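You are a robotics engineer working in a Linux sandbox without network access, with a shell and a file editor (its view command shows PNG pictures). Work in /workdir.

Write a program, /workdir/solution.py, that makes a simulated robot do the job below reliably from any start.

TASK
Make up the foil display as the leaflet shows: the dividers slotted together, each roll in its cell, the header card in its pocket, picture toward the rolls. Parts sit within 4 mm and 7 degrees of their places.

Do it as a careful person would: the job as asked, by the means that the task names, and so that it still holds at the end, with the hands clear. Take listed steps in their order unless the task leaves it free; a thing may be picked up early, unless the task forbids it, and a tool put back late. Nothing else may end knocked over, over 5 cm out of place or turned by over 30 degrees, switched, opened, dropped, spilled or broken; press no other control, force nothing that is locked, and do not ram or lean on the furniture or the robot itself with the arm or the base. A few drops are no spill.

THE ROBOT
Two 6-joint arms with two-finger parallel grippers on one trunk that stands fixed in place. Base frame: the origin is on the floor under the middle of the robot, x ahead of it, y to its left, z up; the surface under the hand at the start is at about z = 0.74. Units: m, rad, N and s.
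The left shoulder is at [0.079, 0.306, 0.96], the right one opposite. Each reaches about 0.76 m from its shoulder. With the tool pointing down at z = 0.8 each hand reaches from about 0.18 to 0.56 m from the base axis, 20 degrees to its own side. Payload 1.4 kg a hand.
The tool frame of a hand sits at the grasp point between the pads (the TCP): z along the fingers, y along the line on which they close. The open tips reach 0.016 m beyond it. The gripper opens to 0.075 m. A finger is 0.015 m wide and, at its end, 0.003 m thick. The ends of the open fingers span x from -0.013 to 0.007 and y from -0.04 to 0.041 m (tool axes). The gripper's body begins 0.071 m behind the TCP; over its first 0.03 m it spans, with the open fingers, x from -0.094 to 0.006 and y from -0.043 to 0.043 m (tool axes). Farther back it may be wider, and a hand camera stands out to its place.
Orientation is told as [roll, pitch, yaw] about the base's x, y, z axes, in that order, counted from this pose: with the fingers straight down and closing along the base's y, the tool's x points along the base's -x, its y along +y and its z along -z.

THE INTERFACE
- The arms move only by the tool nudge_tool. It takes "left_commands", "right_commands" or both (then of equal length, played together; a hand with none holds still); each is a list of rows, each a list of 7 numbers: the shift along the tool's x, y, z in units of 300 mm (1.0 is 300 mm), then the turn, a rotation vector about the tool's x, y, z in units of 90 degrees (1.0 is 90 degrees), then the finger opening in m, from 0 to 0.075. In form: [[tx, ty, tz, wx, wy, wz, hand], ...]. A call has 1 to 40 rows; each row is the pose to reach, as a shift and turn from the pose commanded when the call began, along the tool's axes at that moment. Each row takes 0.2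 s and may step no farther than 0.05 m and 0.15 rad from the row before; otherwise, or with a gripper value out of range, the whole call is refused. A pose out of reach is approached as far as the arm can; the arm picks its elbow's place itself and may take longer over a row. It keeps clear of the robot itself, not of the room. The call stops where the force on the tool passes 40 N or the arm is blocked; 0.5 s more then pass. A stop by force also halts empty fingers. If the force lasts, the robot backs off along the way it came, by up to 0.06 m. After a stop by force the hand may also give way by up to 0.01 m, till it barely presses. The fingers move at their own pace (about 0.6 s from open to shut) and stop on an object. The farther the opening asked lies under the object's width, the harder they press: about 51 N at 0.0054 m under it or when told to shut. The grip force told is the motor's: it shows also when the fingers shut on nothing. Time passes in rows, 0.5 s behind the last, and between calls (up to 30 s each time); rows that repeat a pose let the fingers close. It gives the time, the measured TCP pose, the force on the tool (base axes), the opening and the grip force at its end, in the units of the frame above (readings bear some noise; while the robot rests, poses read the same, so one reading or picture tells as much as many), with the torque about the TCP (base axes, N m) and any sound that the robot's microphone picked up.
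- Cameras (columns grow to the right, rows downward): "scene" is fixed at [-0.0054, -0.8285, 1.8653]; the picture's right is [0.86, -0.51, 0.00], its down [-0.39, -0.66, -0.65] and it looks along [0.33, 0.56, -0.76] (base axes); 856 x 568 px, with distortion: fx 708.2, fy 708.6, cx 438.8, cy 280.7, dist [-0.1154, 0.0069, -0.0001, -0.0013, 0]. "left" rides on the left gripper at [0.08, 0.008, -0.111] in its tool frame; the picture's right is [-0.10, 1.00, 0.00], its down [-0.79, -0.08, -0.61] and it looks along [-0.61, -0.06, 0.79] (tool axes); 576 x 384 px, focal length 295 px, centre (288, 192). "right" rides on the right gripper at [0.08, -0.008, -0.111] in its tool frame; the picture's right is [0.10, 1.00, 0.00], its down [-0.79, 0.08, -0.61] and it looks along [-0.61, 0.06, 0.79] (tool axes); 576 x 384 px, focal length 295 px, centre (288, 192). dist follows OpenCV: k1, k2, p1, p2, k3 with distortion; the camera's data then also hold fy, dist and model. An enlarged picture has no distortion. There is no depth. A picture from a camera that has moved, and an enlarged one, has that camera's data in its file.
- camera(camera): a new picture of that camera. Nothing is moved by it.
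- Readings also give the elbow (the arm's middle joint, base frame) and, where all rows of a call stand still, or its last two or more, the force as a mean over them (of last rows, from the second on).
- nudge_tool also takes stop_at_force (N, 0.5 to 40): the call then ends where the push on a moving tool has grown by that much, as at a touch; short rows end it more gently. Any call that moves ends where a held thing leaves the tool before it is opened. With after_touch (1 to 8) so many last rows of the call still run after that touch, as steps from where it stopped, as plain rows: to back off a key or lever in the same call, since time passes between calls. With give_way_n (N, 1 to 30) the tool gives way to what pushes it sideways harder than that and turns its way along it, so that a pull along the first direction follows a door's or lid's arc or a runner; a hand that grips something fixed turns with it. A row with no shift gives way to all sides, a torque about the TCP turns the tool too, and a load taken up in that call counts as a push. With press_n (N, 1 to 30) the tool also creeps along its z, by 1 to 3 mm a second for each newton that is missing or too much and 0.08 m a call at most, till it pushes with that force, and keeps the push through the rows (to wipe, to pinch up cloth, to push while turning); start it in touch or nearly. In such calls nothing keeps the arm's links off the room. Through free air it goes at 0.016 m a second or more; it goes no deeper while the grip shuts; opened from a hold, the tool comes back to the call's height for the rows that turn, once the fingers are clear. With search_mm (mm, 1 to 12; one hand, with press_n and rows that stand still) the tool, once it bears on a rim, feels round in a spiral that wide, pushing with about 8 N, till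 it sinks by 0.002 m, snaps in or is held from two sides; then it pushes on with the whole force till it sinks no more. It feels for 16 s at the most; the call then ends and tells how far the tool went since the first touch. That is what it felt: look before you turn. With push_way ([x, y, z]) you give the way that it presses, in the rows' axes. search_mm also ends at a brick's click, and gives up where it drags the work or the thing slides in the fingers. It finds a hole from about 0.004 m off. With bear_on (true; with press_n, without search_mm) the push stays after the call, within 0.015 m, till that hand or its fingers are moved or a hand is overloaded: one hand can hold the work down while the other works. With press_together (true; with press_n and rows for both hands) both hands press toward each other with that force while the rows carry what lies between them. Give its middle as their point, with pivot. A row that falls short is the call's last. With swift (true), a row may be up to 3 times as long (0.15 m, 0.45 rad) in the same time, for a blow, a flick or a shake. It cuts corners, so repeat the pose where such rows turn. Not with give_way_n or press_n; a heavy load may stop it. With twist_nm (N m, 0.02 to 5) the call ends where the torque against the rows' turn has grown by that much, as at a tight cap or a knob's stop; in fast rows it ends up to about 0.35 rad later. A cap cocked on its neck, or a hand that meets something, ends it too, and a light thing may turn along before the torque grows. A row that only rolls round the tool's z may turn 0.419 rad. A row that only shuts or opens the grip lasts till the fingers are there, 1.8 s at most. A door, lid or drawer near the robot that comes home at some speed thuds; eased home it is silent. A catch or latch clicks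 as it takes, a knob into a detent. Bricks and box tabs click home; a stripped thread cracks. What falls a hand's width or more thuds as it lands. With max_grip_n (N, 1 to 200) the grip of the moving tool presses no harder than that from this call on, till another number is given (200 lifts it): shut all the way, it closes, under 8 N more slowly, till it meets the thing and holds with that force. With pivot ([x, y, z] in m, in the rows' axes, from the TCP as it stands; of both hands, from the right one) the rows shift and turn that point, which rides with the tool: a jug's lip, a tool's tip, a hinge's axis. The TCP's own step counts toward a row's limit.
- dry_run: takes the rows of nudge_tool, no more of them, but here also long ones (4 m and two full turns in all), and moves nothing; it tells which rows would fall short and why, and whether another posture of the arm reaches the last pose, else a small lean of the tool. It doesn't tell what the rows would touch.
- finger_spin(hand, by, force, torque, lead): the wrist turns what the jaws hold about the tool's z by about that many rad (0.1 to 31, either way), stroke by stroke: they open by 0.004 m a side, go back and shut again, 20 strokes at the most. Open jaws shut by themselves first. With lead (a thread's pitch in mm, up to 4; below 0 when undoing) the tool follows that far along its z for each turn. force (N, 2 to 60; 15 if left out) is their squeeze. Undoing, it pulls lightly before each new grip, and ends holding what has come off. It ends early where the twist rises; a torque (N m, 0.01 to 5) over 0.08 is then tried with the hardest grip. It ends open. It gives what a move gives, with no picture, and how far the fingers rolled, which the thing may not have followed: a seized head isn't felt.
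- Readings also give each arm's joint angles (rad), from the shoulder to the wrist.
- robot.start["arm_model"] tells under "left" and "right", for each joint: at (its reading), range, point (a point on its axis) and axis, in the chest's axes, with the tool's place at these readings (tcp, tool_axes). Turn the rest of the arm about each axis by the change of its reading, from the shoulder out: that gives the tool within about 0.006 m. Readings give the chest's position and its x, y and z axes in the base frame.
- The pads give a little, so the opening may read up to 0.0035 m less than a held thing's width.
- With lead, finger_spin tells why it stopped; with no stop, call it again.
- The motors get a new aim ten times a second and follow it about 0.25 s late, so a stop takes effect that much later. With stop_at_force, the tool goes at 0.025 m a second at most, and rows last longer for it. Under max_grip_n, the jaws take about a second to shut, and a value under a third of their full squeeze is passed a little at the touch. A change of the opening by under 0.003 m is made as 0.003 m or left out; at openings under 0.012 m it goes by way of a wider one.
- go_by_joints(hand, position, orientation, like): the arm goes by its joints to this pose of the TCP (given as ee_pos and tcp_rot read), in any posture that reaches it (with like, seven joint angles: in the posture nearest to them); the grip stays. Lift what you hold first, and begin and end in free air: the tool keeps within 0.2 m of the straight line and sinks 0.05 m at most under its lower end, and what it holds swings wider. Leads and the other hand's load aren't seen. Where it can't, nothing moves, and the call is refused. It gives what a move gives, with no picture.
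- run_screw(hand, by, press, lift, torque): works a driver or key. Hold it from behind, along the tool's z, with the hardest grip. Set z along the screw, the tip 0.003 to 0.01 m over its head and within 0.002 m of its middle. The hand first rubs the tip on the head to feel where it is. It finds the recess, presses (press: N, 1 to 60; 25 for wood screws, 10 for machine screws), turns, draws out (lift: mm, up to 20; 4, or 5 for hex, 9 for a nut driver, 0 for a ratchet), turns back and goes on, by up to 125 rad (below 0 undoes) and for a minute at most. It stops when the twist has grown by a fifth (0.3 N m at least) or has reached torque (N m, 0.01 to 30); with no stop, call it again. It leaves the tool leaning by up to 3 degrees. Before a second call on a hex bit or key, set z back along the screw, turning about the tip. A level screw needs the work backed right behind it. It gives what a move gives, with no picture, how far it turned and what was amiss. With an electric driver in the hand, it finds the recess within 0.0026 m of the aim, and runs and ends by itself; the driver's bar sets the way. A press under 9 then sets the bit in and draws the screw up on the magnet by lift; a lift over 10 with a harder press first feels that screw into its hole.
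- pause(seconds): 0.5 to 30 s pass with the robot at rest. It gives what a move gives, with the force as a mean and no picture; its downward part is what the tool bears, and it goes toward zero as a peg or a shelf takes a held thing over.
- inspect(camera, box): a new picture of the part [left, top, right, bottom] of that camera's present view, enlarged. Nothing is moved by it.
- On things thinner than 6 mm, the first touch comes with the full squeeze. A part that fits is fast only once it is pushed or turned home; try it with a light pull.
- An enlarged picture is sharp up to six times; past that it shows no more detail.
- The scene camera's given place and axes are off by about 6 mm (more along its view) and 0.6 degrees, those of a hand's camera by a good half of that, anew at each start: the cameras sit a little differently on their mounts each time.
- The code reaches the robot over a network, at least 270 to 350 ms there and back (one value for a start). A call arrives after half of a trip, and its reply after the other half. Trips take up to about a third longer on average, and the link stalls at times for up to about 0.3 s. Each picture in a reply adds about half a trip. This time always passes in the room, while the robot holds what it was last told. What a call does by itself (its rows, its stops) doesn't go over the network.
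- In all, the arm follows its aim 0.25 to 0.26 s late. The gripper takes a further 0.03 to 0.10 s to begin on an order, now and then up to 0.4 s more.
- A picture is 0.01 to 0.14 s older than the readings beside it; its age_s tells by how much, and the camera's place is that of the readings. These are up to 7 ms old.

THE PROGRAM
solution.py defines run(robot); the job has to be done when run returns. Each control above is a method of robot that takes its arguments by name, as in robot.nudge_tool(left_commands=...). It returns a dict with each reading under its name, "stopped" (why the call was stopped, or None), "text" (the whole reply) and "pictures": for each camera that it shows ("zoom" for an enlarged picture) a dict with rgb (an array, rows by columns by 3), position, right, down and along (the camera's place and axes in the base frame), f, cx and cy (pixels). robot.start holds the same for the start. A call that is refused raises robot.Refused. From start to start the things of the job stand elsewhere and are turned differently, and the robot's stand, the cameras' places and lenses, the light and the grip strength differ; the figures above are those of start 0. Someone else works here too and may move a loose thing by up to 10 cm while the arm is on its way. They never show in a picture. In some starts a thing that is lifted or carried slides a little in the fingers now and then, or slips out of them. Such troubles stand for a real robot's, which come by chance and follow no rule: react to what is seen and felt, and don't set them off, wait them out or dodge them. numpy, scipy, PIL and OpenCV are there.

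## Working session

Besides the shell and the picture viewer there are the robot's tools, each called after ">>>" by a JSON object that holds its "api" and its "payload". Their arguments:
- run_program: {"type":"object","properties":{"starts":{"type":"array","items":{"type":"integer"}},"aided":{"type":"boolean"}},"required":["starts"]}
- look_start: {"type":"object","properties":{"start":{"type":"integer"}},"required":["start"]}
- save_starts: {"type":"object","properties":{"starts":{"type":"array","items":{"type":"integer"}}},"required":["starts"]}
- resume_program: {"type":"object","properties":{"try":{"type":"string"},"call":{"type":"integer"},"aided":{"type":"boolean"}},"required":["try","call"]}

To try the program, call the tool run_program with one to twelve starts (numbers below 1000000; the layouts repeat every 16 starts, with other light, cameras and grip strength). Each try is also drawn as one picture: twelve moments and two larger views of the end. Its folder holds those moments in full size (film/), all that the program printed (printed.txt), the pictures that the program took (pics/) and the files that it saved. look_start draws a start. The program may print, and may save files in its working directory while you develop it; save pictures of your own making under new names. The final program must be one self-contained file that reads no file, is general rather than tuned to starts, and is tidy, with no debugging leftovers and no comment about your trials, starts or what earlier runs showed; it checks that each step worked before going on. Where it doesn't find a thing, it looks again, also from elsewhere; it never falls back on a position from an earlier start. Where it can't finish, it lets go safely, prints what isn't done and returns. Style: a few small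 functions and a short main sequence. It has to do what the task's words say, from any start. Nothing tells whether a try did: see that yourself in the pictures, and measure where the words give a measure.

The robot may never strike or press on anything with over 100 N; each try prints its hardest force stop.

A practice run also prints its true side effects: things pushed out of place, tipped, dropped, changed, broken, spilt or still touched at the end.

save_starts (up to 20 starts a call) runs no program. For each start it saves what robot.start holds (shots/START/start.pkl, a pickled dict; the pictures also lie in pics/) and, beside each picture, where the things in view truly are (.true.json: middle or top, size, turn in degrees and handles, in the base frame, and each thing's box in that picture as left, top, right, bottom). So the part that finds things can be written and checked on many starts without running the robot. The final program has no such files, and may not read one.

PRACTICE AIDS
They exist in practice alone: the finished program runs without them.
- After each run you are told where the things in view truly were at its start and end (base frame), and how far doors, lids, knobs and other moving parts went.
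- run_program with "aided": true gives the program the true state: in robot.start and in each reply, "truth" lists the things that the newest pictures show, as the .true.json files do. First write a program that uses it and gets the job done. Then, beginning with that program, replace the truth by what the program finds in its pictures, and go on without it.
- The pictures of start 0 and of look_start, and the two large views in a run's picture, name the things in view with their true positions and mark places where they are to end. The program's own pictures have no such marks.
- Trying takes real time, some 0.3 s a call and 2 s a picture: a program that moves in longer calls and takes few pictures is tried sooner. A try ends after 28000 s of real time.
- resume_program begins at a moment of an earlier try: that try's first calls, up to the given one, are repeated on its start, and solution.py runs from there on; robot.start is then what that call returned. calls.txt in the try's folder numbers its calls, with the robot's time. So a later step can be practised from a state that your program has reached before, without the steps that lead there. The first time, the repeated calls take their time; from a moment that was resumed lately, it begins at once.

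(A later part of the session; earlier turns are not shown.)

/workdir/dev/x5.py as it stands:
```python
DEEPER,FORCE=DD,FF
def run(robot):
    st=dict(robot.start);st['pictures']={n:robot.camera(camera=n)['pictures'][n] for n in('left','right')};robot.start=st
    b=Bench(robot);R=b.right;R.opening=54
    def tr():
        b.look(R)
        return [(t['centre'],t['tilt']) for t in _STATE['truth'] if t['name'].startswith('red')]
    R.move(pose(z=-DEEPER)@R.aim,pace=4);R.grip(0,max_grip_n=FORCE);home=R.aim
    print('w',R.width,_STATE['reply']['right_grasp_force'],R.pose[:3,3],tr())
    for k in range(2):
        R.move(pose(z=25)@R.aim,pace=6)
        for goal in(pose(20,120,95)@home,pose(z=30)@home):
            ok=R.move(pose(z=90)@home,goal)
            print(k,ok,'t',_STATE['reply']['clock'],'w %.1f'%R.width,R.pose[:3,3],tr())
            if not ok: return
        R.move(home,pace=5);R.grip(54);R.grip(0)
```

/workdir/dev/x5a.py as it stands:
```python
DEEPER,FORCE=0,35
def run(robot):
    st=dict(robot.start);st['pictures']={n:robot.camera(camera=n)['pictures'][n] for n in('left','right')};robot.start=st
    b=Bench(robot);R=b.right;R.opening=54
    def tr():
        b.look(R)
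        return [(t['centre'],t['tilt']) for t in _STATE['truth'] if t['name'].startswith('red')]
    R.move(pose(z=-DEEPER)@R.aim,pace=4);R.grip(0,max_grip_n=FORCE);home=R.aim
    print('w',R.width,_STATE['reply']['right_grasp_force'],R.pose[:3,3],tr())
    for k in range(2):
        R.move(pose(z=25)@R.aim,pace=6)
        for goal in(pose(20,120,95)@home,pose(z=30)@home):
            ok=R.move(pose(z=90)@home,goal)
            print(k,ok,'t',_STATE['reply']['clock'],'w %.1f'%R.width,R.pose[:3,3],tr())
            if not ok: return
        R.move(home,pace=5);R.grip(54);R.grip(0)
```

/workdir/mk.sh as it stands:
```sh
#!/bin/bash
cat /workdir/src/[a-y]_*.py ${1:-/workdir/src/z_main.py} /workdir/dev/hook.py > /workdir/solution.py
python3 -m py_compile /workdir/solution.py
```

>>> {"api": "resume_program", "payload": {"try": "018_start8", "call": 242, "aided": true}}

```text
start 8: the program ran to its end; ended at 546 s after 21 calls; force stops 0; side effects: display red is still touched; picture: runs/022_start8/film.png
truly, at the start (base frame, m): display box middle [0.451, -0.009, 0.762], turned -104.0 degrees; slotted divider middle [0.281, 0.243, 0.766], turned -93.0 degrees; slotted divider middle [0.326, 0.24, 0.766], turned -93.0 degrees; slotted divider middle [0.371, 0.238, 0.766], turned -93.0 degrees; slotted divider middle [0.416, 0.235, 0.766], turned -93.0 degrees; header card middle [0.458, 0.232, 0.821], turned -93.0 degrees; gold foil roll middle [0.461, -0.341, 0.772], turned -80.0 degrees; silver foil roll middle [0.371, -0.135, 0.772], turned -93.0 degrees; orange foil roll middle [0.541, -0.222, 0.772], turned -111.0 degrees; red foil roll middle [0.34, -0.306, 0.772], turned -107.0 degrees; pink foil roll middle [0.548, -0.145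, 0.772], turned -95.0 degrees; purple foil roll middle [0.473, -0.278, 0.772], turned -90.0 degrees; blue foil roll middle [0.296, -0.196, 0.772], turned -102.0 degrees; green foil roll middle [0.539, -0.323, 0.772], turned -118.0 degrees; black foil roll middle [0.426, -0.164, 0.772], turned -85.0 degrees; slotted rest middle [0.371, 0.238, 0.749], turned -93.0 degrees
truly, at the end (base frame, m): display box middle [0.422, 0.011, 0.762], turned -82.0 degrees; slotted divider middle [0.438, 0.013, 0.764], turned -82.0 degrees; slotted divider middle [0.397, 0.007, 0.764], turned -82.0 degrees; slotted divider middle [0.421, -0.011, 0.764], turned 8.0 degrees; slotted divider middle [0.415, 0.031, 0.764], turned 8.0 degrees; header card middle [0.459, 0.232, 0.821], turned -94.0 degrees; gold foil roll middle [0.453, 0.057, 0.776], turned -22.0 degrees; silver foil roll middle [0.458, 0.018, 0.776], turned -76.0 degrees; orange foil roll middle [0.464, -0.026, 0.776], turned -66.0 degrees; red foil roll middle [0.338, -0.308, 0.772], turned -107.0 degrees; pink foil roll middle [0.548, -0.145, 0.772], turned -95.0 degrees; purple foil roll middle [0.473, -0.278, 0.772], turned -90.0 degrees; blue foil roll middle [0.296, -0.196, 0.772], turned -102.0 degrees; green foil roll middle [0.539, -0.323, 0.772], turned -118.0 degrees; black foil roll middle [0.426, -0.164, 0.772], turned -85.0 degrees; slotted rest middle [0.374, 0.238, 0.749], turned -94.0 degrees
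w 35.3 9.9 [ 336.3 -308.   790.6] [([0.34, -0.307, 0.772], 0)]
0 True t 520.2 w 35.3 [ 359.5 -187.2  885.7] [([0.361, -0.188, 0.866], 1)]
0 True t 523.8 w 35.3 [ 335.5 -308.5  820.8] [([0.339, -0.308, 0.802], 0)]
1 True t 535.5 w 35.3 [ 359.  -188.   885.9] [([0.359, -0.189, 0.866], 1)]
1 True t 539.1 w 35.3 [ 336.5 -308.7  822.2] [([0.339, -0.308, 0.803], 0)]
```

```bash
cd /workdir && sed 's/=DD,FF/=0,35/' dev/x5.py > dev/x5a.py; ./mk.sh dev/x5a.py
```

```text
(no output)
```

>>> {"api": "resume_program", "payload": {"try": "018_start8", "call": 242, "aided": true}}

```text
start 8: the program ran to its end; ended at 548 s after 21 calls; force stops 2, the hardest at 51 N; side effects: none; picture: runs/023_start8/film.png
truly, at the start (base frame, m): display box middle [0.451, -0.009, 0.762], turned -104.0 degrees; slotted divider middle [0.281, 0.243, 0.766], turned -93.0 degrees; slotted divider middle [0.326, 0.24, 0.766], turned -93.0 degrees; slotted divider middle [0.371, 0.238, 0.766], turned -93.0 degrees; slotted divider middle [0.416, 0.235, 0.766], turned -93.0 degrees; header card middle [0.458, 0.232, 0.821], turned -93.0 degrees; gold foil roll middle [0.461, -0.341, 0.772], turned -80.0 degrees; silver foil roll middle [0.371, -0.135, 0.772], turned -93.0 degrees; orange foil roll middle [0.541, -0.222, 0.772], turned -111.0 degrees; red foil roll middle [0.34, -0.306, 0.772], turned -107.0 degrees; pink foil roll middle [0.548, -0.145, 0.772], turned -95.0 degrees; purple foil roll middle [0.473, -0.278, 0.772], turned -90.0 degrees; blue foil roll middle [0.296, -0.196, 0.772], turned -102.0 degrees; green foil roll middle [0.539, -0.323, 0.772], turned -118.0 degrees; black foil roll middle [0.426, -0.164, 0.772], turned -85.0 degrees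; slotted rest middle [0.371, 0.238, 0.749], turned -93.0 degrees
truly, at the end (base frame, m): display box middle [0.422, 0.011, 0.762], turned -82.0 degrees; slotted divider middle [0.438, 0.013, 0.764], turned -82.0 degrees; slotted divider middle [0.397, 0.007, 0.764], turned -82.0 degrees; slotted divider middle [0.421, -0.011, 0.764], turned 8.0 degrees; slotted divider middle [0.415, 0.031, 0.764], turned 8.0 degrees; header card middle [0.459, 0.232, 0.821], turned -94.0 degrees; gold foil roll middle [0.453, 0.057, 0.776], turned -22.0 degrees; silver foil roll middle [0.458, 0.018, 0.776], turned -76.0 degrees; orange foil roll middle [0.464, -0.026, 0.776], turned -66.0 degrees; red foil roll middle [0.346, -0.308, 0.772], turned -106.0 degrees; pink foil roll middle [0.548, -0.145, 0.772], turned -95.0 degrees; purple foil roll middle [0.473, -0.278, 0.772], turned -90.0 degrees; blue foil roll middle [0.296, -0.196, 0.772], turned -102.0 degrees; green foil roll middle [0.539, -0.323, 0.772], turned -118.0 degrees; black foil roll middle [0.426, -0.164, 0.772], turned -85.0 degrees; slotted rest middle [0.374, 0.238, 0.749], turned -94.0 degrees
w 35.0 31.0 [ 337.3 -307.3  804.8] [([0.341, -0.307, 0.772], 0)]
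0 True t 520.0 w 0.0 [ 357.9 -186.2  900.5] [([0.346, -0.308, 0.772], 0)]
0 True t 523.7 w 0.0 [ 335.3 -307.6  836.4] [([0.346, -0.308, 0.772], 0)]
1 True t 536.2 w 0.0 [ 353.9 -186.4  901.6] [([0.346, -0.308, 0.772], 0)]
1 True t 539.9 w 0.0 [ 331.3 -307.7  838.1] [([0.346, -0.308, 0.772], 0)]
```

```bash
cd /workdir && ls -la . src dev tmp | head -120 && cat mk.sh && wc -l src/* dev/*
```

```text
.:
total 96
drwxr-xr-x 10 agent agent  4096 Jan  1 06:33 .
drwxr-xr-x 22 root  root   4096 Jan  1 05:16 ..
drwxr-xr-x  2 agent agent  4096 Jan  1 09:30 __pycache__
drwxr-xr-x  2 agent agent  4096 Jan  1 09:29 dev
-rwxr-xr-x  1 agent agent   156 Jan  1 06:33 mk.sh
drwxr-xr-x  2 agent agent  4096 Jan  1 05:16 pics
drwxr-xr-x 35 agent agent  4096 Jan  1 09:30 runs
drwxr-xr-x 18 agent agent  4096 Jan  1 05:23 shots
-rw-r--r--  1 agent agent 51407 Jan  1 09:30 solution.py
drwxr-xr-x  2 agent agent  4096 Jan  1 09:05 src
drwxr-xr-x  3 agent agent  4096 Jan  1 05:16 start0
drwxr-xr-x  2 agent agent  4096 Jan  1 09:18 tmp

dev:
total 84
drwxr-xr-x  2 agent agent 4096 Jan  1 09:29 .
drwxr-xr-x 10 agent agent 4096 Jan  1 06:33 ..
-rw-r--r--  1 agent agent 4155 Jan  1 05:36 base0.py
-rw-r--r--  1 agent agent  997 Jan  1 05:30 e1.py
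-rw-r--r--  1 agent agent 1762 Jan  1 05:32 e2.py
-rw-r--r--  1 agent agent 1238 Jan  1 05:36 e3.py
-rw-r--r--  1 agent agent  744 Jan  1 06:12 e4.py
-rw-r--r--  1 agent agent  384 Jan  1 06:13 e5.py
-rw-r--r--  1 agent agent 1480 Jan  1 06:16 e6.py
-rw-r--r--  1 agent agent  773 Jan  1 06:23 e7.py
-rw-r--r--  1 agent agent  888 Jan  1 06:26 e8.py
-rw-r--r--  1 agent agent 3415 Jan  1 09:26 hook.py
-rw-r--r--  1 agent agent 7909 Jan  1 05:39 vis0.py
-rw-r--r--  1 agent agent  599 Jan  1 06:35 x1.py
-rw-r--r--  1 agent agent   48 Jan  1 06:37 x2.py
-rw-r--r--  1 agent agent  355 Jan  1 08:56 x3.py
-rw-r--r--  1 agent agent  915 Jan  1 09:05 x4.py
-rw-r--r--  1 agent agent  818 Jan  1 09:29 x5.py
-rw-r--r--  1 agent agent  817 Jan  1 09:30 x5a.py

src:
total 68
drwxr-xr-x  2 agent agent  4096 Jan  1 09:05 .
drwxr-xr-x 10 agent agent  4096 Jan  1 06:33 ..
-rw-r--r--  1 agent agent  2037 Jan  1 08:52 a_geometry.py
-rw-r--r--  1 agent agent 13946 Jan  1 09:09 b_vision.py
-rw-r--r--  1 agent agent  3671 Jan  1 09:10 c_search.py
-rw-r--r--  1 agent agent  7882 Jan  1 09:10 d_arm.py
-rw-r--r--  1 agent agent  6509 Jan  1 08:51 e_bench.py
-rw-r--r--  1 agent agent  4687 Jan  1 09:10 f_plan.py
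-rw-r--r--  1 agent agent  8443 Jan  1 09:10 g_work.py

tmp:
total 280184
drwxr-xr-x  2 agent agent      4096 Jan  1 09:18 .
drwxr-xr-x 10 agent agent      4096 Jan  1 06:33 ..
-rw-r--r--  1 agent agent   1242382 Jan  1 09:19 a.png
-rw-r--r--  1 agent agent   2572127 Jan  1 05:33 b.png
-rw-r--r--  1 agent agent      1030 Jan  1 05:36 boxfit.pkl
-rw-r--r--  1 agent agent 136025146 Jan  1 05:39 e3fit.pkl
-rw-r--r--  1 agent agent 136054726 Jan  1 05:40 e3fit2.pkl
-rw-r--r--  1 agent agent      1086 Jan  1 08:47 feas.py
-rw-r--r--  1 agent agent      3072 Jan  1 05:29 kin.py
-rw-r--r--  1 agent agent       739 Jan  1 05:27 kin0.py
-rw-r--r--  1 agent agent      1140 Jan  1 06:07 lay.py
-rw-r--r--  1 agent agent      1520 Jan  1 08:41 lay2.py
-rwxr-xr-x  1 agent agent       149 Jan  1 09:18 lg.sh
-rw-r--r--  1 agent agent      1788 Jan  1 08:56 lib.py
-rw-r--r--  1 agent agent   2565760 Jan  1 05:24 m0.png
-rw-r--r--  1 agent agent   2767334 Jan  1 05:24 m1.png
-rw-r--r--  1 agent agent   2763674 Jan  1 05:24 m2.png
-rw-r--r--  1 agent agent   2773243 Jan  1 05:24 m3.png
-rw-r--r--  1 agent agent       763 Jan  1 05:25 mm.py
-rw-r--r--  1 agent agent      1058 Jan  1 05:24 mont.py
-rw-r--r--  1 agent agent       850 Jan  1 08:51 p1.py
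-rw-r--r--  1 agent agent      1198 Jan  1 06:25 pl.py
-rw-r--r--  1 agent agent       546 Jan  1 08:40 r1.py
-rw-r--r--  1 agent agent      1626 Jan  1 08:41 r2.py
-rw-r--r--  1 agent agent       724 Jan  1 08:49 r3.py
-rw-r--r--  1 agent agent       538 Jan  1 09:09 r4.py
-rw-r--r--  1 agent agent       714 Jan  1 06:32 s1.py
-rw-r--r--  1 agent agent       393 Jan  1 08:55 sh.py
-rw-r--r--  1 agent agent      2480 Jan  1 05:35 t1.py
-rw-r--r--  1 agent agent      1933 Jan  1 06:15 t10.py
-rw-r--r--  1 agent agent       391 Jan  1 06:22 t11.py
-rw-r--r--  1 agent agent       796 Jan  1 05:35 t2.py
-rw-r--r--  1 agent agent      1818 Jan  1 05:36 t3.py
-rw-r--r--  1 agent agent       929 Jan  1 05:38 t4.py
-rw-r--r--  1 agent agent       776 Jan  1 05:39 t5.py
-rw-r--r--  1 agent agent       851 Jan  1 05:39 t6.py
-rw-r--r--  1 agent agent       616 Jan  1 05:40 t7.py
-rw-r--r--  1 agent agent      2292 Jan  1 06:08 t8.py
-rw-r--r--  1 agent agent      1093 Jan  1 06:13 t9.py
#!/bin/bash
cat /workdir/src/[a-y]_*.py ${1:-/workdir/src/z_main.py} /workdir/dev/hook.py > /workdir/solution.py
python3 -m py_compile /workdir/solution.py
   74 src/a_geometry.py
  284 src/b_vision.py
   64 src/c_search.py
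  163 src/d_arm.py
  123 src/e_bench.py
   96 src/f_plan.py
  195 src/g_work.py
   80 dev/base0.py
   25 dev/e1.py
   38 dev/e2.py
   22 dev/e3.py
   13 dev/e4.py
    9 dev/e5.py
   29 dev/e6.py
   17 dev/e7.py
   20 dev/e8.py
   62 dev/hook.py
  148 dev/vis0.py
   12 dev/x1.py
    2 dev/x2.py
   10 dev/x3.py
   15 dev/x4.py
   16 dev/x5.py
   16 dev/x5a.py
 1533 total
```

```bash
cd /workdir && cat src/a_geometry.py src/b_vision.py
```

```text
"""Makes up the foil display: dividers, rolls, header card.

The hand cameras find each thing by fitting a block model of it to the edges in
the picture. One hand carries a part while the other looks on, and the part is
steered into its seat as both cameras see it against the box.
Lengths are in mm, angles in degrees, and poses are 4 x 4 matrices.
"""
import itertools

import cv2
import numpy as np
from numpy.linalg import inv, norm
from scipy.optimize import least_squares
from scipy.spatial.transform import Rotation

TABLE = 740.0


class Trouble(Exception):
    """A step that could not be done."""


# ---------------------------------------------------------------- geometry

def rigid(axes, place):
    matrix = np.eye(4)
    matrix[:3, :3], matrix[:3, 3] = axes, place
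    return matrix


def pose(x=0, y=0, z=0, yaw=0, pitch=0, roll=0):
    turn = Rotation.from_euler("xyz", [roll, pitch, yaw], degrees=True)
    return rigid(turn.as_matrix(), [x, y, z])


def from_step(step):
    """The pose for a shift and a rotation vector."""
    return rigid(Rotation.from_rotvec(step[3:], degrees=True).as_matrix(), step[:3])


def step_between(a, b):
    """The shift and rotation vector from a to b, along a's axes."""
    change = inv(a) @ b
    return np.r_[change[:3, 3], Rotation.from_matrix(change[:3, :3]).as_rotvec(degrees=True)]


def between(a, b, share):
    return a @ from_step(share * step_between(a, b))


def apply(matrix, points):
    return np.asarray(points) @ matrix[:3, :3].T + matrix[:3, 3]


def bearing(vector):
    return np.degrees(np.arctan2(vector[1], vector[0]))


def levelled(where):
    """The pose set flat on the table."""
    return pose(*where[:2, 3], TABLE, bearing(where[:, 0]))


def corners(x0, x1, y0, y1, z0, z1):
    return np.array(list(itertools.product((x0, x1), (y0, y1), (z0, z1))), float)


DOWN = pose(pitch=180)


def hand_pose(x, y, z, yaw=0, tilt=0):
    """A tool pose with the fingers down, tilted so that they point toward yaw."""
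    return pose(x, y, z, yaw, -tilt) @ DOWN


# ---------------------------------------------------------------- shapes

# The colour of each paint on top faces and on upright faces. The rolls come in the leaflet's order.
PAINTS = {
    "table": ((85, 115, 90), (85, 115, 90)),
    "maroon": ((115, 55, 58), (60, 32, 30)),
    "cream": ((170, 160, 140), (105, 97, 82)),
    "wood": ((150, 115, 75), (75, 60, 32)),
    "ring": ((130, 108, 66), (130, 108, 66)),
    "hole": ((35, 25, 12), (35, 25, 12)),
    "gold": ((121, 107, 37), (80, 80, 22)),
    "silver": ((160, 168, 156), (108, 110, 102)),
    "orange": ((116, 66, 22), (80, 48, 8)),
    "red": ((142, 30, 24), (75, 18, 14)),
    "pink": ((132, 91, 94), (90, 68, 66)),
    "purple": ((71, 44, 90), (42, 25, 55)),
    "blue": ((29, 67, 135), (12, 45, 80)),
    "green": ((25, 105, 40), (12, 65, 22)),
    "black": ((26, 27, 22), (10, 14, 10)),
}


def features(rgb):
    """Log colour, and a fourth channel that tells the green mat from warm things."""
    log = np.log(np.asarray(rgb, np.float32) + 8)
    return np.concatenate([log, 3 * np.clip(log[..., 1:2] - log[..., :1], 0, 0.17)], -1)


LOOKS = features(list(PAINTS.values()))
COLOURS = list(PAINTS)[-9:]


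class Body:
    """A rigid thing of painted blocks (paint, x0, x1, y0, y1, z0, z1), or of upright cylinders."""

    def __init__(self, name, blocks, is_round=False):
        self.name, self.is_round = name, is_round
        self.paint = np.array([list(PAINTS).index(block[0]) for block in blocks])
        spans = np.sort(np.reshape([block[1:] for block in blocks], (-1, 3, 2)).astype(float))
        self.low, self.high = spans[..., 0], spans[..., 1]
        self.corners = corners(*np.c_[self.low.min(0), self.high.max(0)].ravel())
        self.points, self.tangents = self.rims() if is_round else self.block_edges()
        self.holder, self.place = None, None

    @property
    def pose(self):
        """Its pose in the base frame; place counts from the body or arm that holds it."""
        return self.place if self.holder is None else self.holder.pose @ self.place

    def put(self, where, holder=None):
        self.holder = holder
        self.place = where if holder is None else inv(holder.pose) @ where

    def block_edges(self):
        points, tangents = [], []
        for low, high in zip(self.low, self.high):
            for axis, ends in itertools.product(range(3), itertools.product((0.0, 1.0), repeat=2)):
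                count = round((high - low)[axis] / 4)
                for share in (np.arange(count) + 0.5) / max(count, 1):
                    points.append(low + np.insert(ends, axis, share) * (high - low))
                    tangents.append(np.eye(3)[axis])
        return np.array(points), np.array(tangents)

    def rims(self):
        angles = np.arange(40) * np.pi / 20
        outward = np.c_[np.cos(angles), np.sin(angles), 0 * angles]
        circles = [(high[0], high[2]) for high in self.high] + [(self.high[0, 0], 0)]
        points = np.vstack([outward * radius + [0, 0, z] for radius, z in circles])
        return points, np.tile(np.cross([0, 0, 1], outward), (len(circles), 1))

    def edges(self, eye):
        """Points on its edges, with a cylinder's outline as seen from eye, and their directions."""
        if not self.is_round:
            return self.points, self.tangents
        radius, _, height = self.high[0]
        half = np.arccos(min(1, radius / norm(eye[:2])))
        outline = [(radius * np.cos(angle), radius * np.sin(angle), z)
                   for angle in np.arctan2(eye[1], eye[0]) + np.array([-half, half])
                   for z in np.arange(2, height, 3)]
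        upward = np.tile([0, 0, 1], (len(outline), 1))
        return np.vstack([self.points, outline]), np.vstack([self.tangents, upward])

    def cast(self, eye, rays):
        """For rays in its own frame: how far each goes, the paint hit and whether on a side."""
        rays = np.where(np.abs(rays) < 1e-9, 1e-9, rays)[:, None]
        first, second = (self.low - eye) / rays, (self.high - eye) / rays
        enter, leave = np.minimum(first, second), np.maximum(first, second)
        if self.is_round:
            square = (rays[..., :2] ** 2).sum(2)
            nearest = -(rays[..., :2] @ eye[:2]) / square
            inside = nearest ** 2 - (eye[:2] @ eye[:2] - self.high[:, 0] ** 2) / square
            half = np.sign(inside) * np.sqrt(np.abs(inside))
            enter[..., :2], leave[..., :2] = (nearest - half)[..., None], (nearest + half)[..., None]
        depth = enter.max(2)
        depth[(depth >= leave.min(2)) | (depth < 0)] = np.inf
        ray, block = np.arange(len(depth)), depth.argmin(1)
        return depth[ray, block], self.paint[block], enter[ray, block].argmax(1) != 2

    def distance(self, points):
        """How far the nearest of these points (base frame) is from it."""
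        local = apply(inv(self.pose), points)[:, None]
        outside = np.maximum(self.low - local, local - self.high)
        if self.is_round:
            outside[..., 0], outside[..., 1] = norm(local[..., :2], axis=2) - self.high[:, 0], -np.inf
        return (norm(np.maximum(outside, 0), axis=2) + np.minimum(outside.max(2), 0)).min()


MIDDLE, PITCH, FLOOR = -4.4, 42.6, 4.2


def make_box():
    """x runs from its front to the pocket, y to its left."""
    blocks = [("maroon", -71, -67.2, -66.5, 66.5, 0, 36), ("maroon", 58.5, 62.4, -62.7, 62.7, 0, 36),
              ("maroon", 67.3, 71.1, -62.7, 62.7, 0, 43.5), ("cream", -67.2, 58.5, -62.7, 62.7, 0, FLOOR)]
    for side in (-1, 1):
        blocks.append(("maroon", -67.2, 71, side * 62.7, side * 66.5, 0, 36))
        for x, way in itertools.product((MIDDLE - PITCH / 2, MIDDLE + PITCH / 2), (-1, 1)):
            blocks.append(("cream", x + 2 * way, x + 5 * way, side * 58.7, side * 62.7, FLOOR, 34))
    return Body("box", blocks)


def make_rest():
    """x runs from the first divider to the header card."""
    walls = [-110] + [x + way for x in range(-90, 91, 45) for way in (-2, 2)] + [110]
    lands = [("wood", x0, x1, -50, 50, 6, 18) for x0, x1 in zip(walls[::2], walls[1::2])]
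    return Body("rest", lands + [("wood", -110, 110, -50, 50, 0, 6)])


def make_divider(name, slots_up):
    solid, slotted = ((0, 20), (20, 40)) if slots_up else ((20, 40), (0, 20))
    teeth = [("cream", x0, x1, -1.5, 1.5, *slotted) for x0, x1 in ((-62, -23), (-19.6, 19.6), (23, 62))]
    return Body(name, teeth + [("cream", -62, 62, -1.5, 1.5, *solid)])


def make_card():
    """Its picture faces -y."""
    return Body("header card", [("maroon", -61.5, 61.5, -1.5, -1.2, 0, 150),
                                ("cream", -61.5, 61.5, -1.2, 1.5, 0, 150)])


def make_roll(colour):
    tubes = ((colour, 18.5, 64), ("ring", 9.5, 64.02), ("hole", 7.2, 64.04))
    return Body(colour + " roll", [(paint, -r, r, -r, r, 0, top) for paint, r, top in tubes], True)


# ---------------------------------------------------------------- seeing

class View:
    """A picture with its camera's pose; free marks the pixels that no hand covers."""

    def __init__(self, picture, camera, hulls):
        self.camera, self.focal = camera, picture["f"]
        self.centre = np.array([picture["cx"], picture["cy"]]) - 0.5
        self.rgb = cv2.GaussianBlur(picture["rgb"].astype(np.float32), (0, 0), 0.7)
        self.features = features(self.rgb)
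        self.free = np.ones(self.rgb.shape[:2], np.float32)
        for hull in hulls:
            seen = apply(inv(camera), hull)
            if seen[:, 2].min() > 10:
                cv2.fillConvexPoly(self.free, cv2.convexHull(np.int32(self.pixels(seen))), 0)

    def pixels(self, seen):
        return self.focal * seen[..., :2] / np.maximum(seen[..., 2:], 1) + self.centre

    def rays(self, pixels):
        flat = (pixels - self.centre) / self.focal
        return np.concatenate([flat, np.ones_like(flat[..., :1])], -1)


def sample(image, pixels):
    return cv2.remap(image, pixels.astype(np.float32), None, cv2.INTER_LINEAR)


def render(camera, rays, scene):
    """Depth, paint and side along rays of a camera, for a scene of (body, pose) on the table."""
    nearest = [np.full(len(rays), np.inf), np.zeros(len(rays), int), np.zeros(len(rays), int)]
    for body, where in scene:
        local = inv(where) @ camera
        hit = body.cast(local[:3, 3], rays @ local[:3, :3].T)
        closer = hit[0] < nearest[0]
        nearest = [np.where(closer, new, old) for new, old in zip(hit, nearest)]
    return nearest


def visible_edges(view, group, where, others):
    """The edge points of a group of bodies that the view should show.

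    Gives the points, their pixels, their normals, the contrast to expect across them, and
    which of them part two paints and so are sure to show in any light.
    """
    local = inv(view.camera) @ where
    points, tangents = [], []
    for body, place in group:
        own_points, own_tangents = body.edges(inv(local @ place)[:3, 3])
        points.append(apply(place, own_points))
        tangents.append(own_tangents @ place[:3, :3].T)
    points, tangents = np.vstack(points), np.vstack(tangents)
    scene = [(body, where @ place) for body, place in group] + others
    seen = apply(local, points)
    pixels = view.pixels(seen)
    along = view.pixels(apply(local, points + tangents)) - pixels
    keep = sample(view.free, pixels[None])[0] > 0.99
    keep &= norm(along, axis=1) * seen[:, 2] > 0.25 * view.focal
    keep[keep] = render(view.camera, seen[keep], scene)[0] > 0.998
    points, pixels, along = points[keep], pixels[keep], along[keep]
    normals = along[:, ::-1] * [1, -1] / norm(along, axis=1, keepdims=True)
    before, after = (tuple(render(view.camera, view.rays(pixels + way * normals), scene)[1:]) for way in (-1.2, 1.2))
    contrast = LOOKS[after] - LOOKS[before]
    keep = norm(contrast, axis=1) > 0.25
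    mirrors = [(paint == list(PAINTS).index("silver")) & (side == 1) for paint, side in (before, after)]
    sure = (before[0] != after[0]) & ~mirrors[0] & ~mirrors[1]
    return points[keep], pixels[keep], normals[keep], contrast[keep], sure[keep]


def match_edges(view, pixels, normals, contrast, reach):
    """How far along its normal each edge is found, and whether it is found at all."""
    on_mat = np.abs(contrast[:, 3:]) > 0.4
    colour = contrast[:, :3] - 0.6 * contrast[:, :3].mean(1, keepdims=True)
    colour /= norm(colour, axis=1, keepdims=True)
    weights = np.c_[colour * ~on_mat, np.sign(contrast[:, 3:]) * on_mat]
    steps = np.arange(-reach - 2, reach + 2.1, 0.5)
    line = pixels[:, None] + steps[:, None] * normals[:, None]
    profile = (sample(view.features, line) * weights[:, None]).sum(2)
    profile[sample(view.free, line) < 0.99] = np.nan
    rise = profile[:, 4:] - profile[:, :-4]
    peaks = np.where((rise[:, 1:-1] >= rise[:, :-2]) & (rise[:, 1:-1] > rise[:, 2:]), rise[:, 1:-1], 0)
    best = (np.minimum(peaks, 0.35) * np.exp(-0.8 * (steps[3:-3] / reach) ** 2)).argmax(1)
    offsets, near = steps[3:-3][best], np.arange(-2.5, 2.6, 0.5)
    for _ in range(2):
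        rgb = sample(view.rgb, pixels[:, None] + (offsets[:, None] + near)[..., None] * normals[:, None])
        jump = rgb[:, -2] - rgb[:, 1]
        slope = np.maximum((np.diff(rgb, axis=1) * jump[:, None]).sum(2), 0) ** 2 + 1e-9
        offsets = offsets + (slope * (near[1:] - 0.25)).sum(1) / slope.sum(1)
    return offsets, peaks[np.arange(len(best)), best] > 0.06


def fit_edges(views, group, start, guess, doubt, others, reaches):
    """Moves a group from start till its edges lie on the pictures'; gives the pose and the share that do.

    doubt is how far the pose may be from guess, along and about each of its axes.
    """
    where, prior, share = start, np.diag(1.0 / np.square(doubt)), 0
    for reach in reaches:
        found, counts, expected = [], [], 0
        for view in views:
            points, pixels, normals, contrast, sure = visible_edges(view, group, where, others)
            if len(points):
                offsets, ok = match_edges(view, pixels, normals, contrast, reach)
                found.append((view, points[ok], pixels[ok] + (offsets[:, None] * normals)[ok], normals[ok]))
                worth = np.where(sure, 1, 0.15)
                counts.append(worth[ok])
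                expected += worth.sum()
        if expected < 15:
            return where, 0
        for scale in np.maximum(0.6, reach * 0.5 * 0.7 ** np.arange(6)):
            slopes, misses = [], []
            for view, points, targets, normals in found:
                local = inv(view.camera) @ where
                seen = apply(local, points)
                slope = np.c_[normals, -(normals * seen[:, :2]).sum(1) / seen[:, 2]]
                slope = slope * view.focal / seen[:, 2:] @ local[:3, :3]
                slopes.append(np.c_[slope, np.radians(np.cross(points, slope))])
                misses.append(((targets - view.pixels(seen)) * normals).sum(1))
            slopes, misses = np.vstack(slopes), np.concatenate(misses)
            weighted = slopes.T * 0.2 / (max(1, scale) * (1 + (misses / scale) ** 2)) ** 2
            pull = weighted @ misses + prior @ step_between(where, guess)
            where = where @ from_step(np.linalg.solve(weighted @ slopes + prior, pull))
        share = (np.abs(misses) < 1.2) @ np.concatenate(counts) / expected
    return where, share


def fit(views, group, guess, doubt, others=(), enough=0.75, tries=8):
    """The best of several edge fits, begun around the guess and around the best so far."""
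    random, best, best_share = np.random.default_rng(0), guess, 0
    for attempt in range(tries):
        start = (best if attempt % 2 else guess) @ from_step(random.normal(0, doubt) * 0.5 * (attempt > 0))
        where, share = fit_edges(views, group, start, guess, doubt, list(others), (20, 12, 7, 4, 3))
        if share > best_share:
            best, best_share = where, share
        if best_share > enough:
            break
    return best, best_share
```

```bash
cd /workdir && cat src/c_search.py src/d_arm.py src/e_bench.py
```

```text
def plan_view(view, area, height, grain):
    """The picture laid out on a level plane: the plane's points, their features and what is in sight."""
    xs, ys = np.arange(*area[:2], grain), np.arange(*area[2:], grain)
    points = np.stack(np.meshgrid(xs, ys, [height], indexing="ij"), -1)[:, :, 0]
    pixels = view.pixels(apply(inv(view.camera), points))
    return points, sample(view.features, pixels)[..., :3], sample(view.free, pixels) > 0.99


def balance(view):
    """What the light and the camera add to the log colours, judged by the mat."""
    log = view.features[::4, ::4, :3][view.free[::4, ::4] > 0]
    mat = log[(np.abs(log[:, 1] - log[:, 0] - 0.25) < 0.22) & (np.abs(log[:, 2] - log[:, 1] + 0.2) < 0.25)]
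    return np.median(mat, axis=0) - LOOKS[0, 0, :3] if len(mat) else np.zeros(3)


def unlikeness(log, looks):
    """How far log colours are from a paint's; brightness counts for little."""
    gap = log - looks[..., :3]
    grey = gap.mean(-1, keepdims=True)
    return norm(gap - 0.85 * grey, axis=-1)


def search(view, group, area, headings):
    """The pose within area (x0, x1, y0, y1) at which the group's colours best match the picture."""
    points, log, in_sight = plan_view(view, np.add(area, [-150, 150, -150, 150]), TABLE + 20, 4)
    gaps = unlikeness(log[:, :, None, None] - balance(view), LOOKS[:4]).min(3)
    votes = np.where(gaps.min(2) < 0.35, gaps.argmin(2), -1)
    maps = [np.float32(np.where(in_sight, votes == paint, 0.3)) for paint in range(4)]
    patch = points[:75, :75] - points[37, 37] * [1, 1, 0]
    best, place = (0, np.eye(4)), np.array([np.mean(area[:2]), np.mean(area[2:]), 0])
    for turn, is_fine in [(heading, False) for heading in headings] + [(turn, True) for turn in (0, 3, -3, 2, -2)]:
        heading = turn
        if is_fine:
            place, heading = best[1][:3, 3] * [1, 1, 0], bearing(best[1][:, 0]) + turn
        scene = [(body, pose(*place[:2], TABLE, heading) @ at) for body, at in group]
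        paints = render(view.camera, apply(inv(view.camera), patch + place).reshape(-1, 3), scene)[1].reshape(75, 75)
        around = cv2.dilate(np.uint8(paints > 0), np.ones((9, 9))) > 0
        masks = [(paint, np.float32(around & (paints == paint))) for paint in np.unique(paints)]
        score = np.mean([cv2.matchTemplate(maps[paint], mask / mask.sum(), cv2.TM_CCORR) for paint, mask in masks], 0)
        row, column = np.unravel_index(score.argmax(), score.shape)
        if score.max() > best[0]:
            best = score.max(), pose(*points[row + 37, column + 37, :2], TABLE, heading)
    return best[::-1]



def spot_rolls(view, area):
    """For each colour, how well the likeliest roll top within area matches, and that roll's pose."""
    points, log, in_sight = plan_view(view, area, TABLE + 64, 2)
    log, radius = log - balance(view), 2 * np.hypot(*np.mgrid[-9:10, -9:10])

    def around(image, inner, outer):
        ring = np.float32((radius >= inner) & (radius <= outer))
        return cv2.filter2D(np.float32(image), -1, ring / ring.sum())

    face, grey = around(log, 12.5, 16), np.log(np.exp(log).mean(2) + 20)
    rough = np.sqrt(np.abs(around(grey ** 2, 12.5, 16) - around(grey, 12.5, 16) ** 2))
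    core = np.minimum(around(log[..., 0], 7.5, 9.5) - around(log[..., 0], 0, 5), 0.9)
    gaps = unlikeness(face[:, :, None], LOOKS[-9:, 0])
    scores = (core - 3 * rough)[..., None] - gaps
    scores *= (gaps == gaps.min(2, keepdims=True)) & (around(in_sight, 0, 18) > 0.99)[..., None]
    scores, points = scores.reshape(-1, 9), points.reshape(-1, 3)
    return [(scores[best, colour], pose(*points[best, :2], TABLE)) for colour, best in enumerate(scores.argmax(0))]

# ---------------------------------------------------------------- arms

UPPER_ARM, FOREARM, ELBOW_BEND = 264.0, np.hypot(245, 60), bearing([245, 60])
JOINT_RANGE = np.degrees([[-2.583, -1.536, 0.241, -1.536, 0.035, -2.059],
                          [3.019, 2.059, 3.054, 1.536, 3.107, 2.059]])
BACKLASH = 0.15
TRAVEL = TABLE + 200
FINGERTIPS = np.array([[4.5, -39, 15.5], [4.5, 39, 15.5]])


def tool_at(side, joints):
    swing, shoulder, elbow, pitch, lean, roll = joints
    return (pose(60, 300 * side, 960, yaw=-side * swing) @ pose(20, pitch=shoulder)
            @ pose(0, 0, UPPER_ARM, pitch=elbow - 90) @ pose(245, 0, 60, pitch=pitch - 90)
            @ pose(0, 0, -74, roll=side * (lean - 90)) @ pose(yaw=side * roll) @ hand_pose(-44, 0, -166.3))


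def joints_for(side, tool):
    """The joint angles for a tool pose, and the span from shoulder to wrist that it takes."""
    wrist = apply(tool, [-44, 0, -166.3]) - [60, 300 * side, 960]
    turned = pose(yaw=-bearing(wrist)) @ tool
    lean, pitch = np.degrees(np.arcsin(turned[1, 2])), bearing([-turned[2, 2], turned[0, 2]])
    roll = bearing((inv(pose(pitch=-pitch, roll=lean)) @ turned @ DOWN)[:, 0])
    out = norm(wrist[:2]) - 20 - 74 * np.sin(np.radians(pitch))
    up = wrist[2] + 74 * np.cos(np.radians(pitch))
    span = np.hypot(out, up)
    bend = np.arccos(min(1, (span ** 2 - UPPER_ARM ** 2 - FOREARM ** 2) / (2 * UPPER_ARM * FOREARM)))
    shoulder = bearing([up, out]) - bearing([UPPER_ARM + FOREARM * np.cos(bend), FOREARM * np.sin(bend)])
    elbow = np.degrees(bend) + ELBOW_BEND
    joints = [-side * bearing(wrist), shoulder, elbow, 180 - pitch - shoulder - elbow, 90 + side * lean, side * roll]
    return np.array(joints), span


def hand_hulls(opening):
    """Convex pieces of the hand in the tool frame: fingers, body, wrist and camera."""
    hulls = [corners(-96, 8, -45, 45, -103, -69), corners(-78, -10, -34, 34, -200, -100),
             corners(-150, -10, -36, 36, -200, -132), corners(66, 94, -22, 22, -127, -97)]
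    for side in (-1, 1):
        slices = [corners(back, 9, side * (opening / 2 - 1.5), side * (opening / 2 + thick), z, z)
                  for back, thick, z in ((-10, 4.5, 17), (-42, 15, -20), (-96, 34, -52), (-96, 34, -71))]
        hulls += [np.vstack(pair) for pair in zip(slices, slices[1:])]
    return hulls


def camera_pose(picture):
    axes = np.c_[picture["right"], picture["down"], picture["along"]]
    return rigid(Rotation.from_matrix(axes).as_matrix(), 1000 * np.array(picture["position"]))


class Arm:
    """One arm. Its pose is the true one as far as offsets, the errors of its joint readings, are known."""

    def __init__(self, robot, name):
        self.robot, self.name, self.side = robot, name, 1 if name == "left" else -1
        self.offsets, self.slack, self.joints, self.opening = np.zeros(6), 0.0, None, 75.0
        self.read(robot.start)
        self.command = self.reading
        picture = robot.start["pictures"][name]
        self.mount = inv(self.reading) @ camera_pose(picture)
        self.focal, self.centre = picture["f"], np.array([picture["cx"], picture["cy"]])

    def read(self, reply):
        turn = Rotation.from_euler("xyz", reply[self.name + "_tcp_rot"]).as_matrix()
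        self.reading = rigid(turn, 1000 * np.array(reply[self.name + "_ee_pos"])) @ DOWN
        self.width = 1000 * reply[self.name + "_opening"]
        joints = joints_for(self.side, self.reading)[0]
        if self.joints is not None:
            self.slack = np.clip(self.slack + self.joints[0] - joints[0], -BACKLASH, BACKLASH)
        self.joints = joints

    @property
    def angles(self):
        return self.joints + self.slack * np.eye(6)[0]

    @property
    def pose(self):
        return tool_at(self.side, self.angles + self.offsets)

    @property
    def aim(self):
        """Where the tool was last told to be."""
        return tool_at(self.side, joints_for(self.side, self.command)[0] + self.offsets)

    def reaches(self, goal, span=503):
        joints, needed = joints_for(self.side, goal)
        joints -= self.offsets
        return needed < span and all(joints > JOINT_RANGE[0] + 3) and all(joints < JOINT_RANGE[1] - 3)

    def azimuth(self, point):
        return bearing(np.subtract(point[:2], [60, 300 * self.side]))

    def command_for(self, goal):
        return tool_at(self.side, joints_for(self.side, goal)[0] - self.offsets)

    def rows(self, goals):
        steps = [step_between(self.command, self.command_for(goal)) / np.repeat([300, 90], 3) for goal in goals]
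        return {self.name + "_commands": [step.tolist() + [self.opening / 1000] for step in steps]}

    def has_room(self, goals):
        return "fall short" not in self.robot.dry_run(**self.rows(goals))["text"]

    def follow(self, goals, **options):
        """Runs through tool poses, one a row; tells whether nothing stopped it."""
        for first in range(0, len(goals), 40):
            reply = self.robot.nudge_tool(**self.rows(goals[first:first + 40]), **options)
            self.read(reply)
            if reply["stopped"] or "out of reach" in reply["text"]:
                self.command = self.reading
                return False
            self.command = self.command_for(goals[:first + 40][-1])
        return True

    def move(self, *stops, pace=30, **options):
        """Goes along straight lines through the stops, at pace mm a row, and comes to rest."""
        goals = [self.aim]
        for stop in stops:
            start, step = goals[-1], step_between(goals[-1], stop)
            count = int(max(norm(step[:3]) / pace, norm(step[3:]) / min(pace / 2, 6))) + 1
            goals += [between(start, stop, (row + 1) / count) for row in range(count)]
        return self.follow(goals[1:] + goals[-1:] * (4 if pace > 10 else 1), **options)

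    def go(self, *stops, pace=30):
        """A move through free air that has to arrive."""
        for _ in range(3):
            arrived = self.move(*stops, pace=pace)
            miss = step_between(self.pose, stops[-1])
            if arrived and norm(miss[:3]) < 15 and norm(miss[3:]) < 5:
                return
            self.command, stops = self.reading, stops[-1:]
        raise Trouble(f"the {self.name} hand is held up")

    def travel(self, goal, height=TRAVEL):
        """Rises to height, crosses and comes down on the goal."""
        stops = []
        for end in (self.aim, goal):
            lifted = [pose(z=lift) @ end for lift in np.arange(max(0, height - end[2, 3]), 0, -5)]
            stops += [stop for stop in lifted if self.reaches(stop, 508)][:1]
        self.go(*stops, goal)

    def shift(self, *stops, pace=4):
        """Goes slowly through the stops, allowing for how far the tool now is off its aim."""
        lag = inv(self.pose) @ self.aim
        self.move(*[stop @ lag for stop in stops], pace=pace)

    def grip(self, opening, **options):
        self.opening = float(opening)
        self.follow([self.aim] * 2, **options)

    def hulls(self, tool=None, opening=None):
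        tool = self.pose if tool is None else tool
        return [apply(tool, hull) for hull in hand_hulls(self.width if opening is None else opening)]

    def vantage(self, target, distance, yaw, tilt, lowest=TRAVEL):
        """A tool pose whose camera sees the target clear of the fingers, from that far or as reach allows."""
        for inward, steeper in itertools.product((0, 0.5, 1), range(0, 44, 4)):
            tool = hand_pose(0, 0, 0, yaw + inward * (self.azimuth(target) - yaw), tilt + steeper)
            lens, sight = tool[:3, :3] @ self.mount[:3, 3], tool[:3, :3] @ [-0.33, 0, 0.94]
            tool[:3, 3] = target - lens - sight * max(distance, (target[2] - lens[2] - lowest) / sight[2])
            if self.reaches(tool):
                return tool
        raise Trouble(f"the {self.name} camera cannot get to see the place")


# ---------------------------------------------------------------- the bench

class Bench:
    """The arms and all that is known of the things on the table."""

    def __init__(self, robot):
        self.robot = robot
        self.left, self.right = Arm(robot, "left"), Arm(robot, "right")
        self.box, self.rest, self.card = make_box(), make_rest(), make_card()
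        self.dividers = [make_divider(f"divider {index + 1}", index < 2) for index in range(4)]
        self.rolls = [make_roll(colour) for colour in COLOURS]
        for index, part in enumerate(self.dividers + [self.card]):
            part.holder, part.place = self.rest, pose(45 * index - 90, 0, 6, yaw=-90)
        self.card.place = self.card.place @ pose(roll=2)

    def things(self):
        """Every thing whose pose is known."""
        every = [self.box, self.rest, self.card] + self.dividers + self.rolls
        return [thing for thing in every if getattr(thing.holder or thing, "place", True) is not None]

    def group(self, base):
        """A base with the parts that stand in it, each with its place."""
        return [(base, np.eye(4))] + [(part, part.place) for part in self.dividers + [self.card] if part.holder is base]

    def scene(self, *without):
        return [(thing, thing.pose) for thing in self.things() if thing not in without]

    def look(self, arm, points=None, window=None):
        """A picture by that arm's camera, enlarged on the points or on a window of pixels."""
        camera = arm.pose @ arm.mount
        if points is not None:
            seen = apply(inv(camera), points)
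            pixels = arm.focal * seen[:, :2] / np.maximum(seen[:, 2:], 1) + arm.centre
            low = np.clip(pixels.min(0) - 15, 0, [480, 320])
            window = np.r_[low, np.clip(pixels.max(0) + 15, low + [96, 64], [576, 384])]
        if window is None:
            picture = self.robot.camera(camera=arm.name)["pictures"][arm.name]
        else:
            picture = self.robot.inspect(camera=arm.name, box=[int(edge) for edge in window])["pictures"]["zoom"]
        return View(picture, camera, self.left.hulls() + self.right.hulls())

    def park(self, arm):
        arm.travel(hand_pose(270, 320 * arm.side, TRAVEL + 50, tilt=15))


def hunt(bench, arm, base):
    """Searches the table for the box or the rest, from one place after another."""
    across = 0 if base is bench.box else 250
    for x, y in ((480, 0), (390, 0), (560, 0), (450, 110), (450, -110)):
        target = np.array([x, y + across, TABLE + 20])
        arm.travel(arm.vantage(target, 440, arm.azimuth(target), 15))
        view = bench.look(arm)
        guess, score = search(view, bench.group(base), (270, 700, across - 200, across + 200), range(-64, 65, 8))
        if score > 0.45:
            where, share = max((fit([view], bench.group(base), start, (12, 12, 15, 4, 4, 5), enough=0.8)
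                                for start in (guess, guess @ pose(yaw=-90 * np.sign(bearing(guess[:, 0]))))),
                               key=lambda result: result[1])
            if share > 0.55:
                return base.put(where)
    raise Trouble(f"the {base.name} is not to be seen")


def find_fingertips(views, mount):
    """The rays to the two open fingertips, which are what stays dark in all of the views."""
    grey, rays = np.max([view.rgb.mean(2) for view in views], 0), []
    for centre in views[0].pixels(apply(inv(mount), FINGERTIPS)):
        grid = centre + np.stack(np.meshgrid(*[np.arange(-40, 40, 0.25)] * 2), -1)
        patch = np.uint8(sample(grey, grid))
        labels = cv2.connectedComponents(cv2.threshold(patch, 0, 1, cv2.THRESH_BINARY_INV | cv2.THRESH_OTSU)[1])[1]
        rows, columns = np.nonzero(labels == np.bincount(labels[labels > 0]).argmax())
        apex = grid[rows, columns][rows < rows.min() + 12].mean(0)
        rays.append(views[0].rays(apex))
    return np.array(rays)


def solve_offsets(bench, sightings, mounts, fingertips):
    """Sets the joint offsets, camera mounts and box pose that best explain the sightings; gives the worst miss."""
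    first = bench.box.pose

    def misses(values):
        bench.box.put(pose(*(first[:2, 3] + 50 * values[:2]), TABLE, bearing(first[:, 0]) + 10 * values[2]))
        rows = []
        for arm, own in zip(mounts, values[3:].reshape(-1, 12)):
            arm.offsets = own[:6] * [2, 2, 2, 4, 3, 3]
            arm.mount = mounts[arm] @ from_step(own[6:] * [3, 3, 5, 0.35, 0.35, 0.35])
            if arm in fingertips:
                seen = apply(inv(arm.mount), FINGERTIPS)
                rows.append((seen / seen[:, 2:] - fingertips[arm]).ravel() / 0.002)
        for arm, angles, seen in sightings:
            where = tool_at(arm.side, angles + arm.offsets) @ arm.mount @ seen
            rows.append(step_between(bench.box.pose, where) / [1, 1, 1, 0.3, 0.3, 0.3])
        return np.concatenate([values] + rows)

    values = least_squares(misses, np.zeros(3 + 12 * len(mounts)), ftol=1e-3).x
    return np.abs(misses(values)[len(values):]).max()


def calibrate(bench):
    """Learns where the hands truly are by looking at the box from many postures."""
    mounts = {arm: arm.mount for arm in (bench.right, bench.left)}
    for _ in range(3):
        sightings, fingertips = [], {}
        for arm, other in itertools.permutations(mounts):
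            bench.park(other)
            hunt(bench, arm, bench.box)
            views = []
            for turn, tilt, distance in ((0, 25, 420), (45, 20, 360), (40, 5, 330), (0, 40, 420), (0, 5, 330),
                                         (-50, 5, 330), (-35, 25, 380)):
                target = bench.box.pose[:3, 3] + [0, 0, 20]
                arm.go(arm.vantage(target, distance, arm.azimuth(target) + turn * arm.side, tilt))
                views.append(bench.look(arm, window=(144, 0, 432, 192)))
                where, share = fit(views[-1:], bench.group(bench.box), bench.box.pose, (12, 12, 12, 3, 3, 3),
                                   enough=0.8, tries=16)
                if share > 0.65:
                    sightings.append((arm, arm.angles, inv(views[-1].camera) @ where))
                    solve_offsets(bench, sightings, mounts, fingertips)
            fingertips[arm] = find_fingertips(views, mounts[arm])
        enough = all(sum(sighting[0] is arm for sighting in sightings) >= 4 for arm in mounts)
        if enough and solve_offsets(bench, sightings, mounts, fingertips) < 8:
            return
    raise Trouble("the hands could not be calibrated")
```

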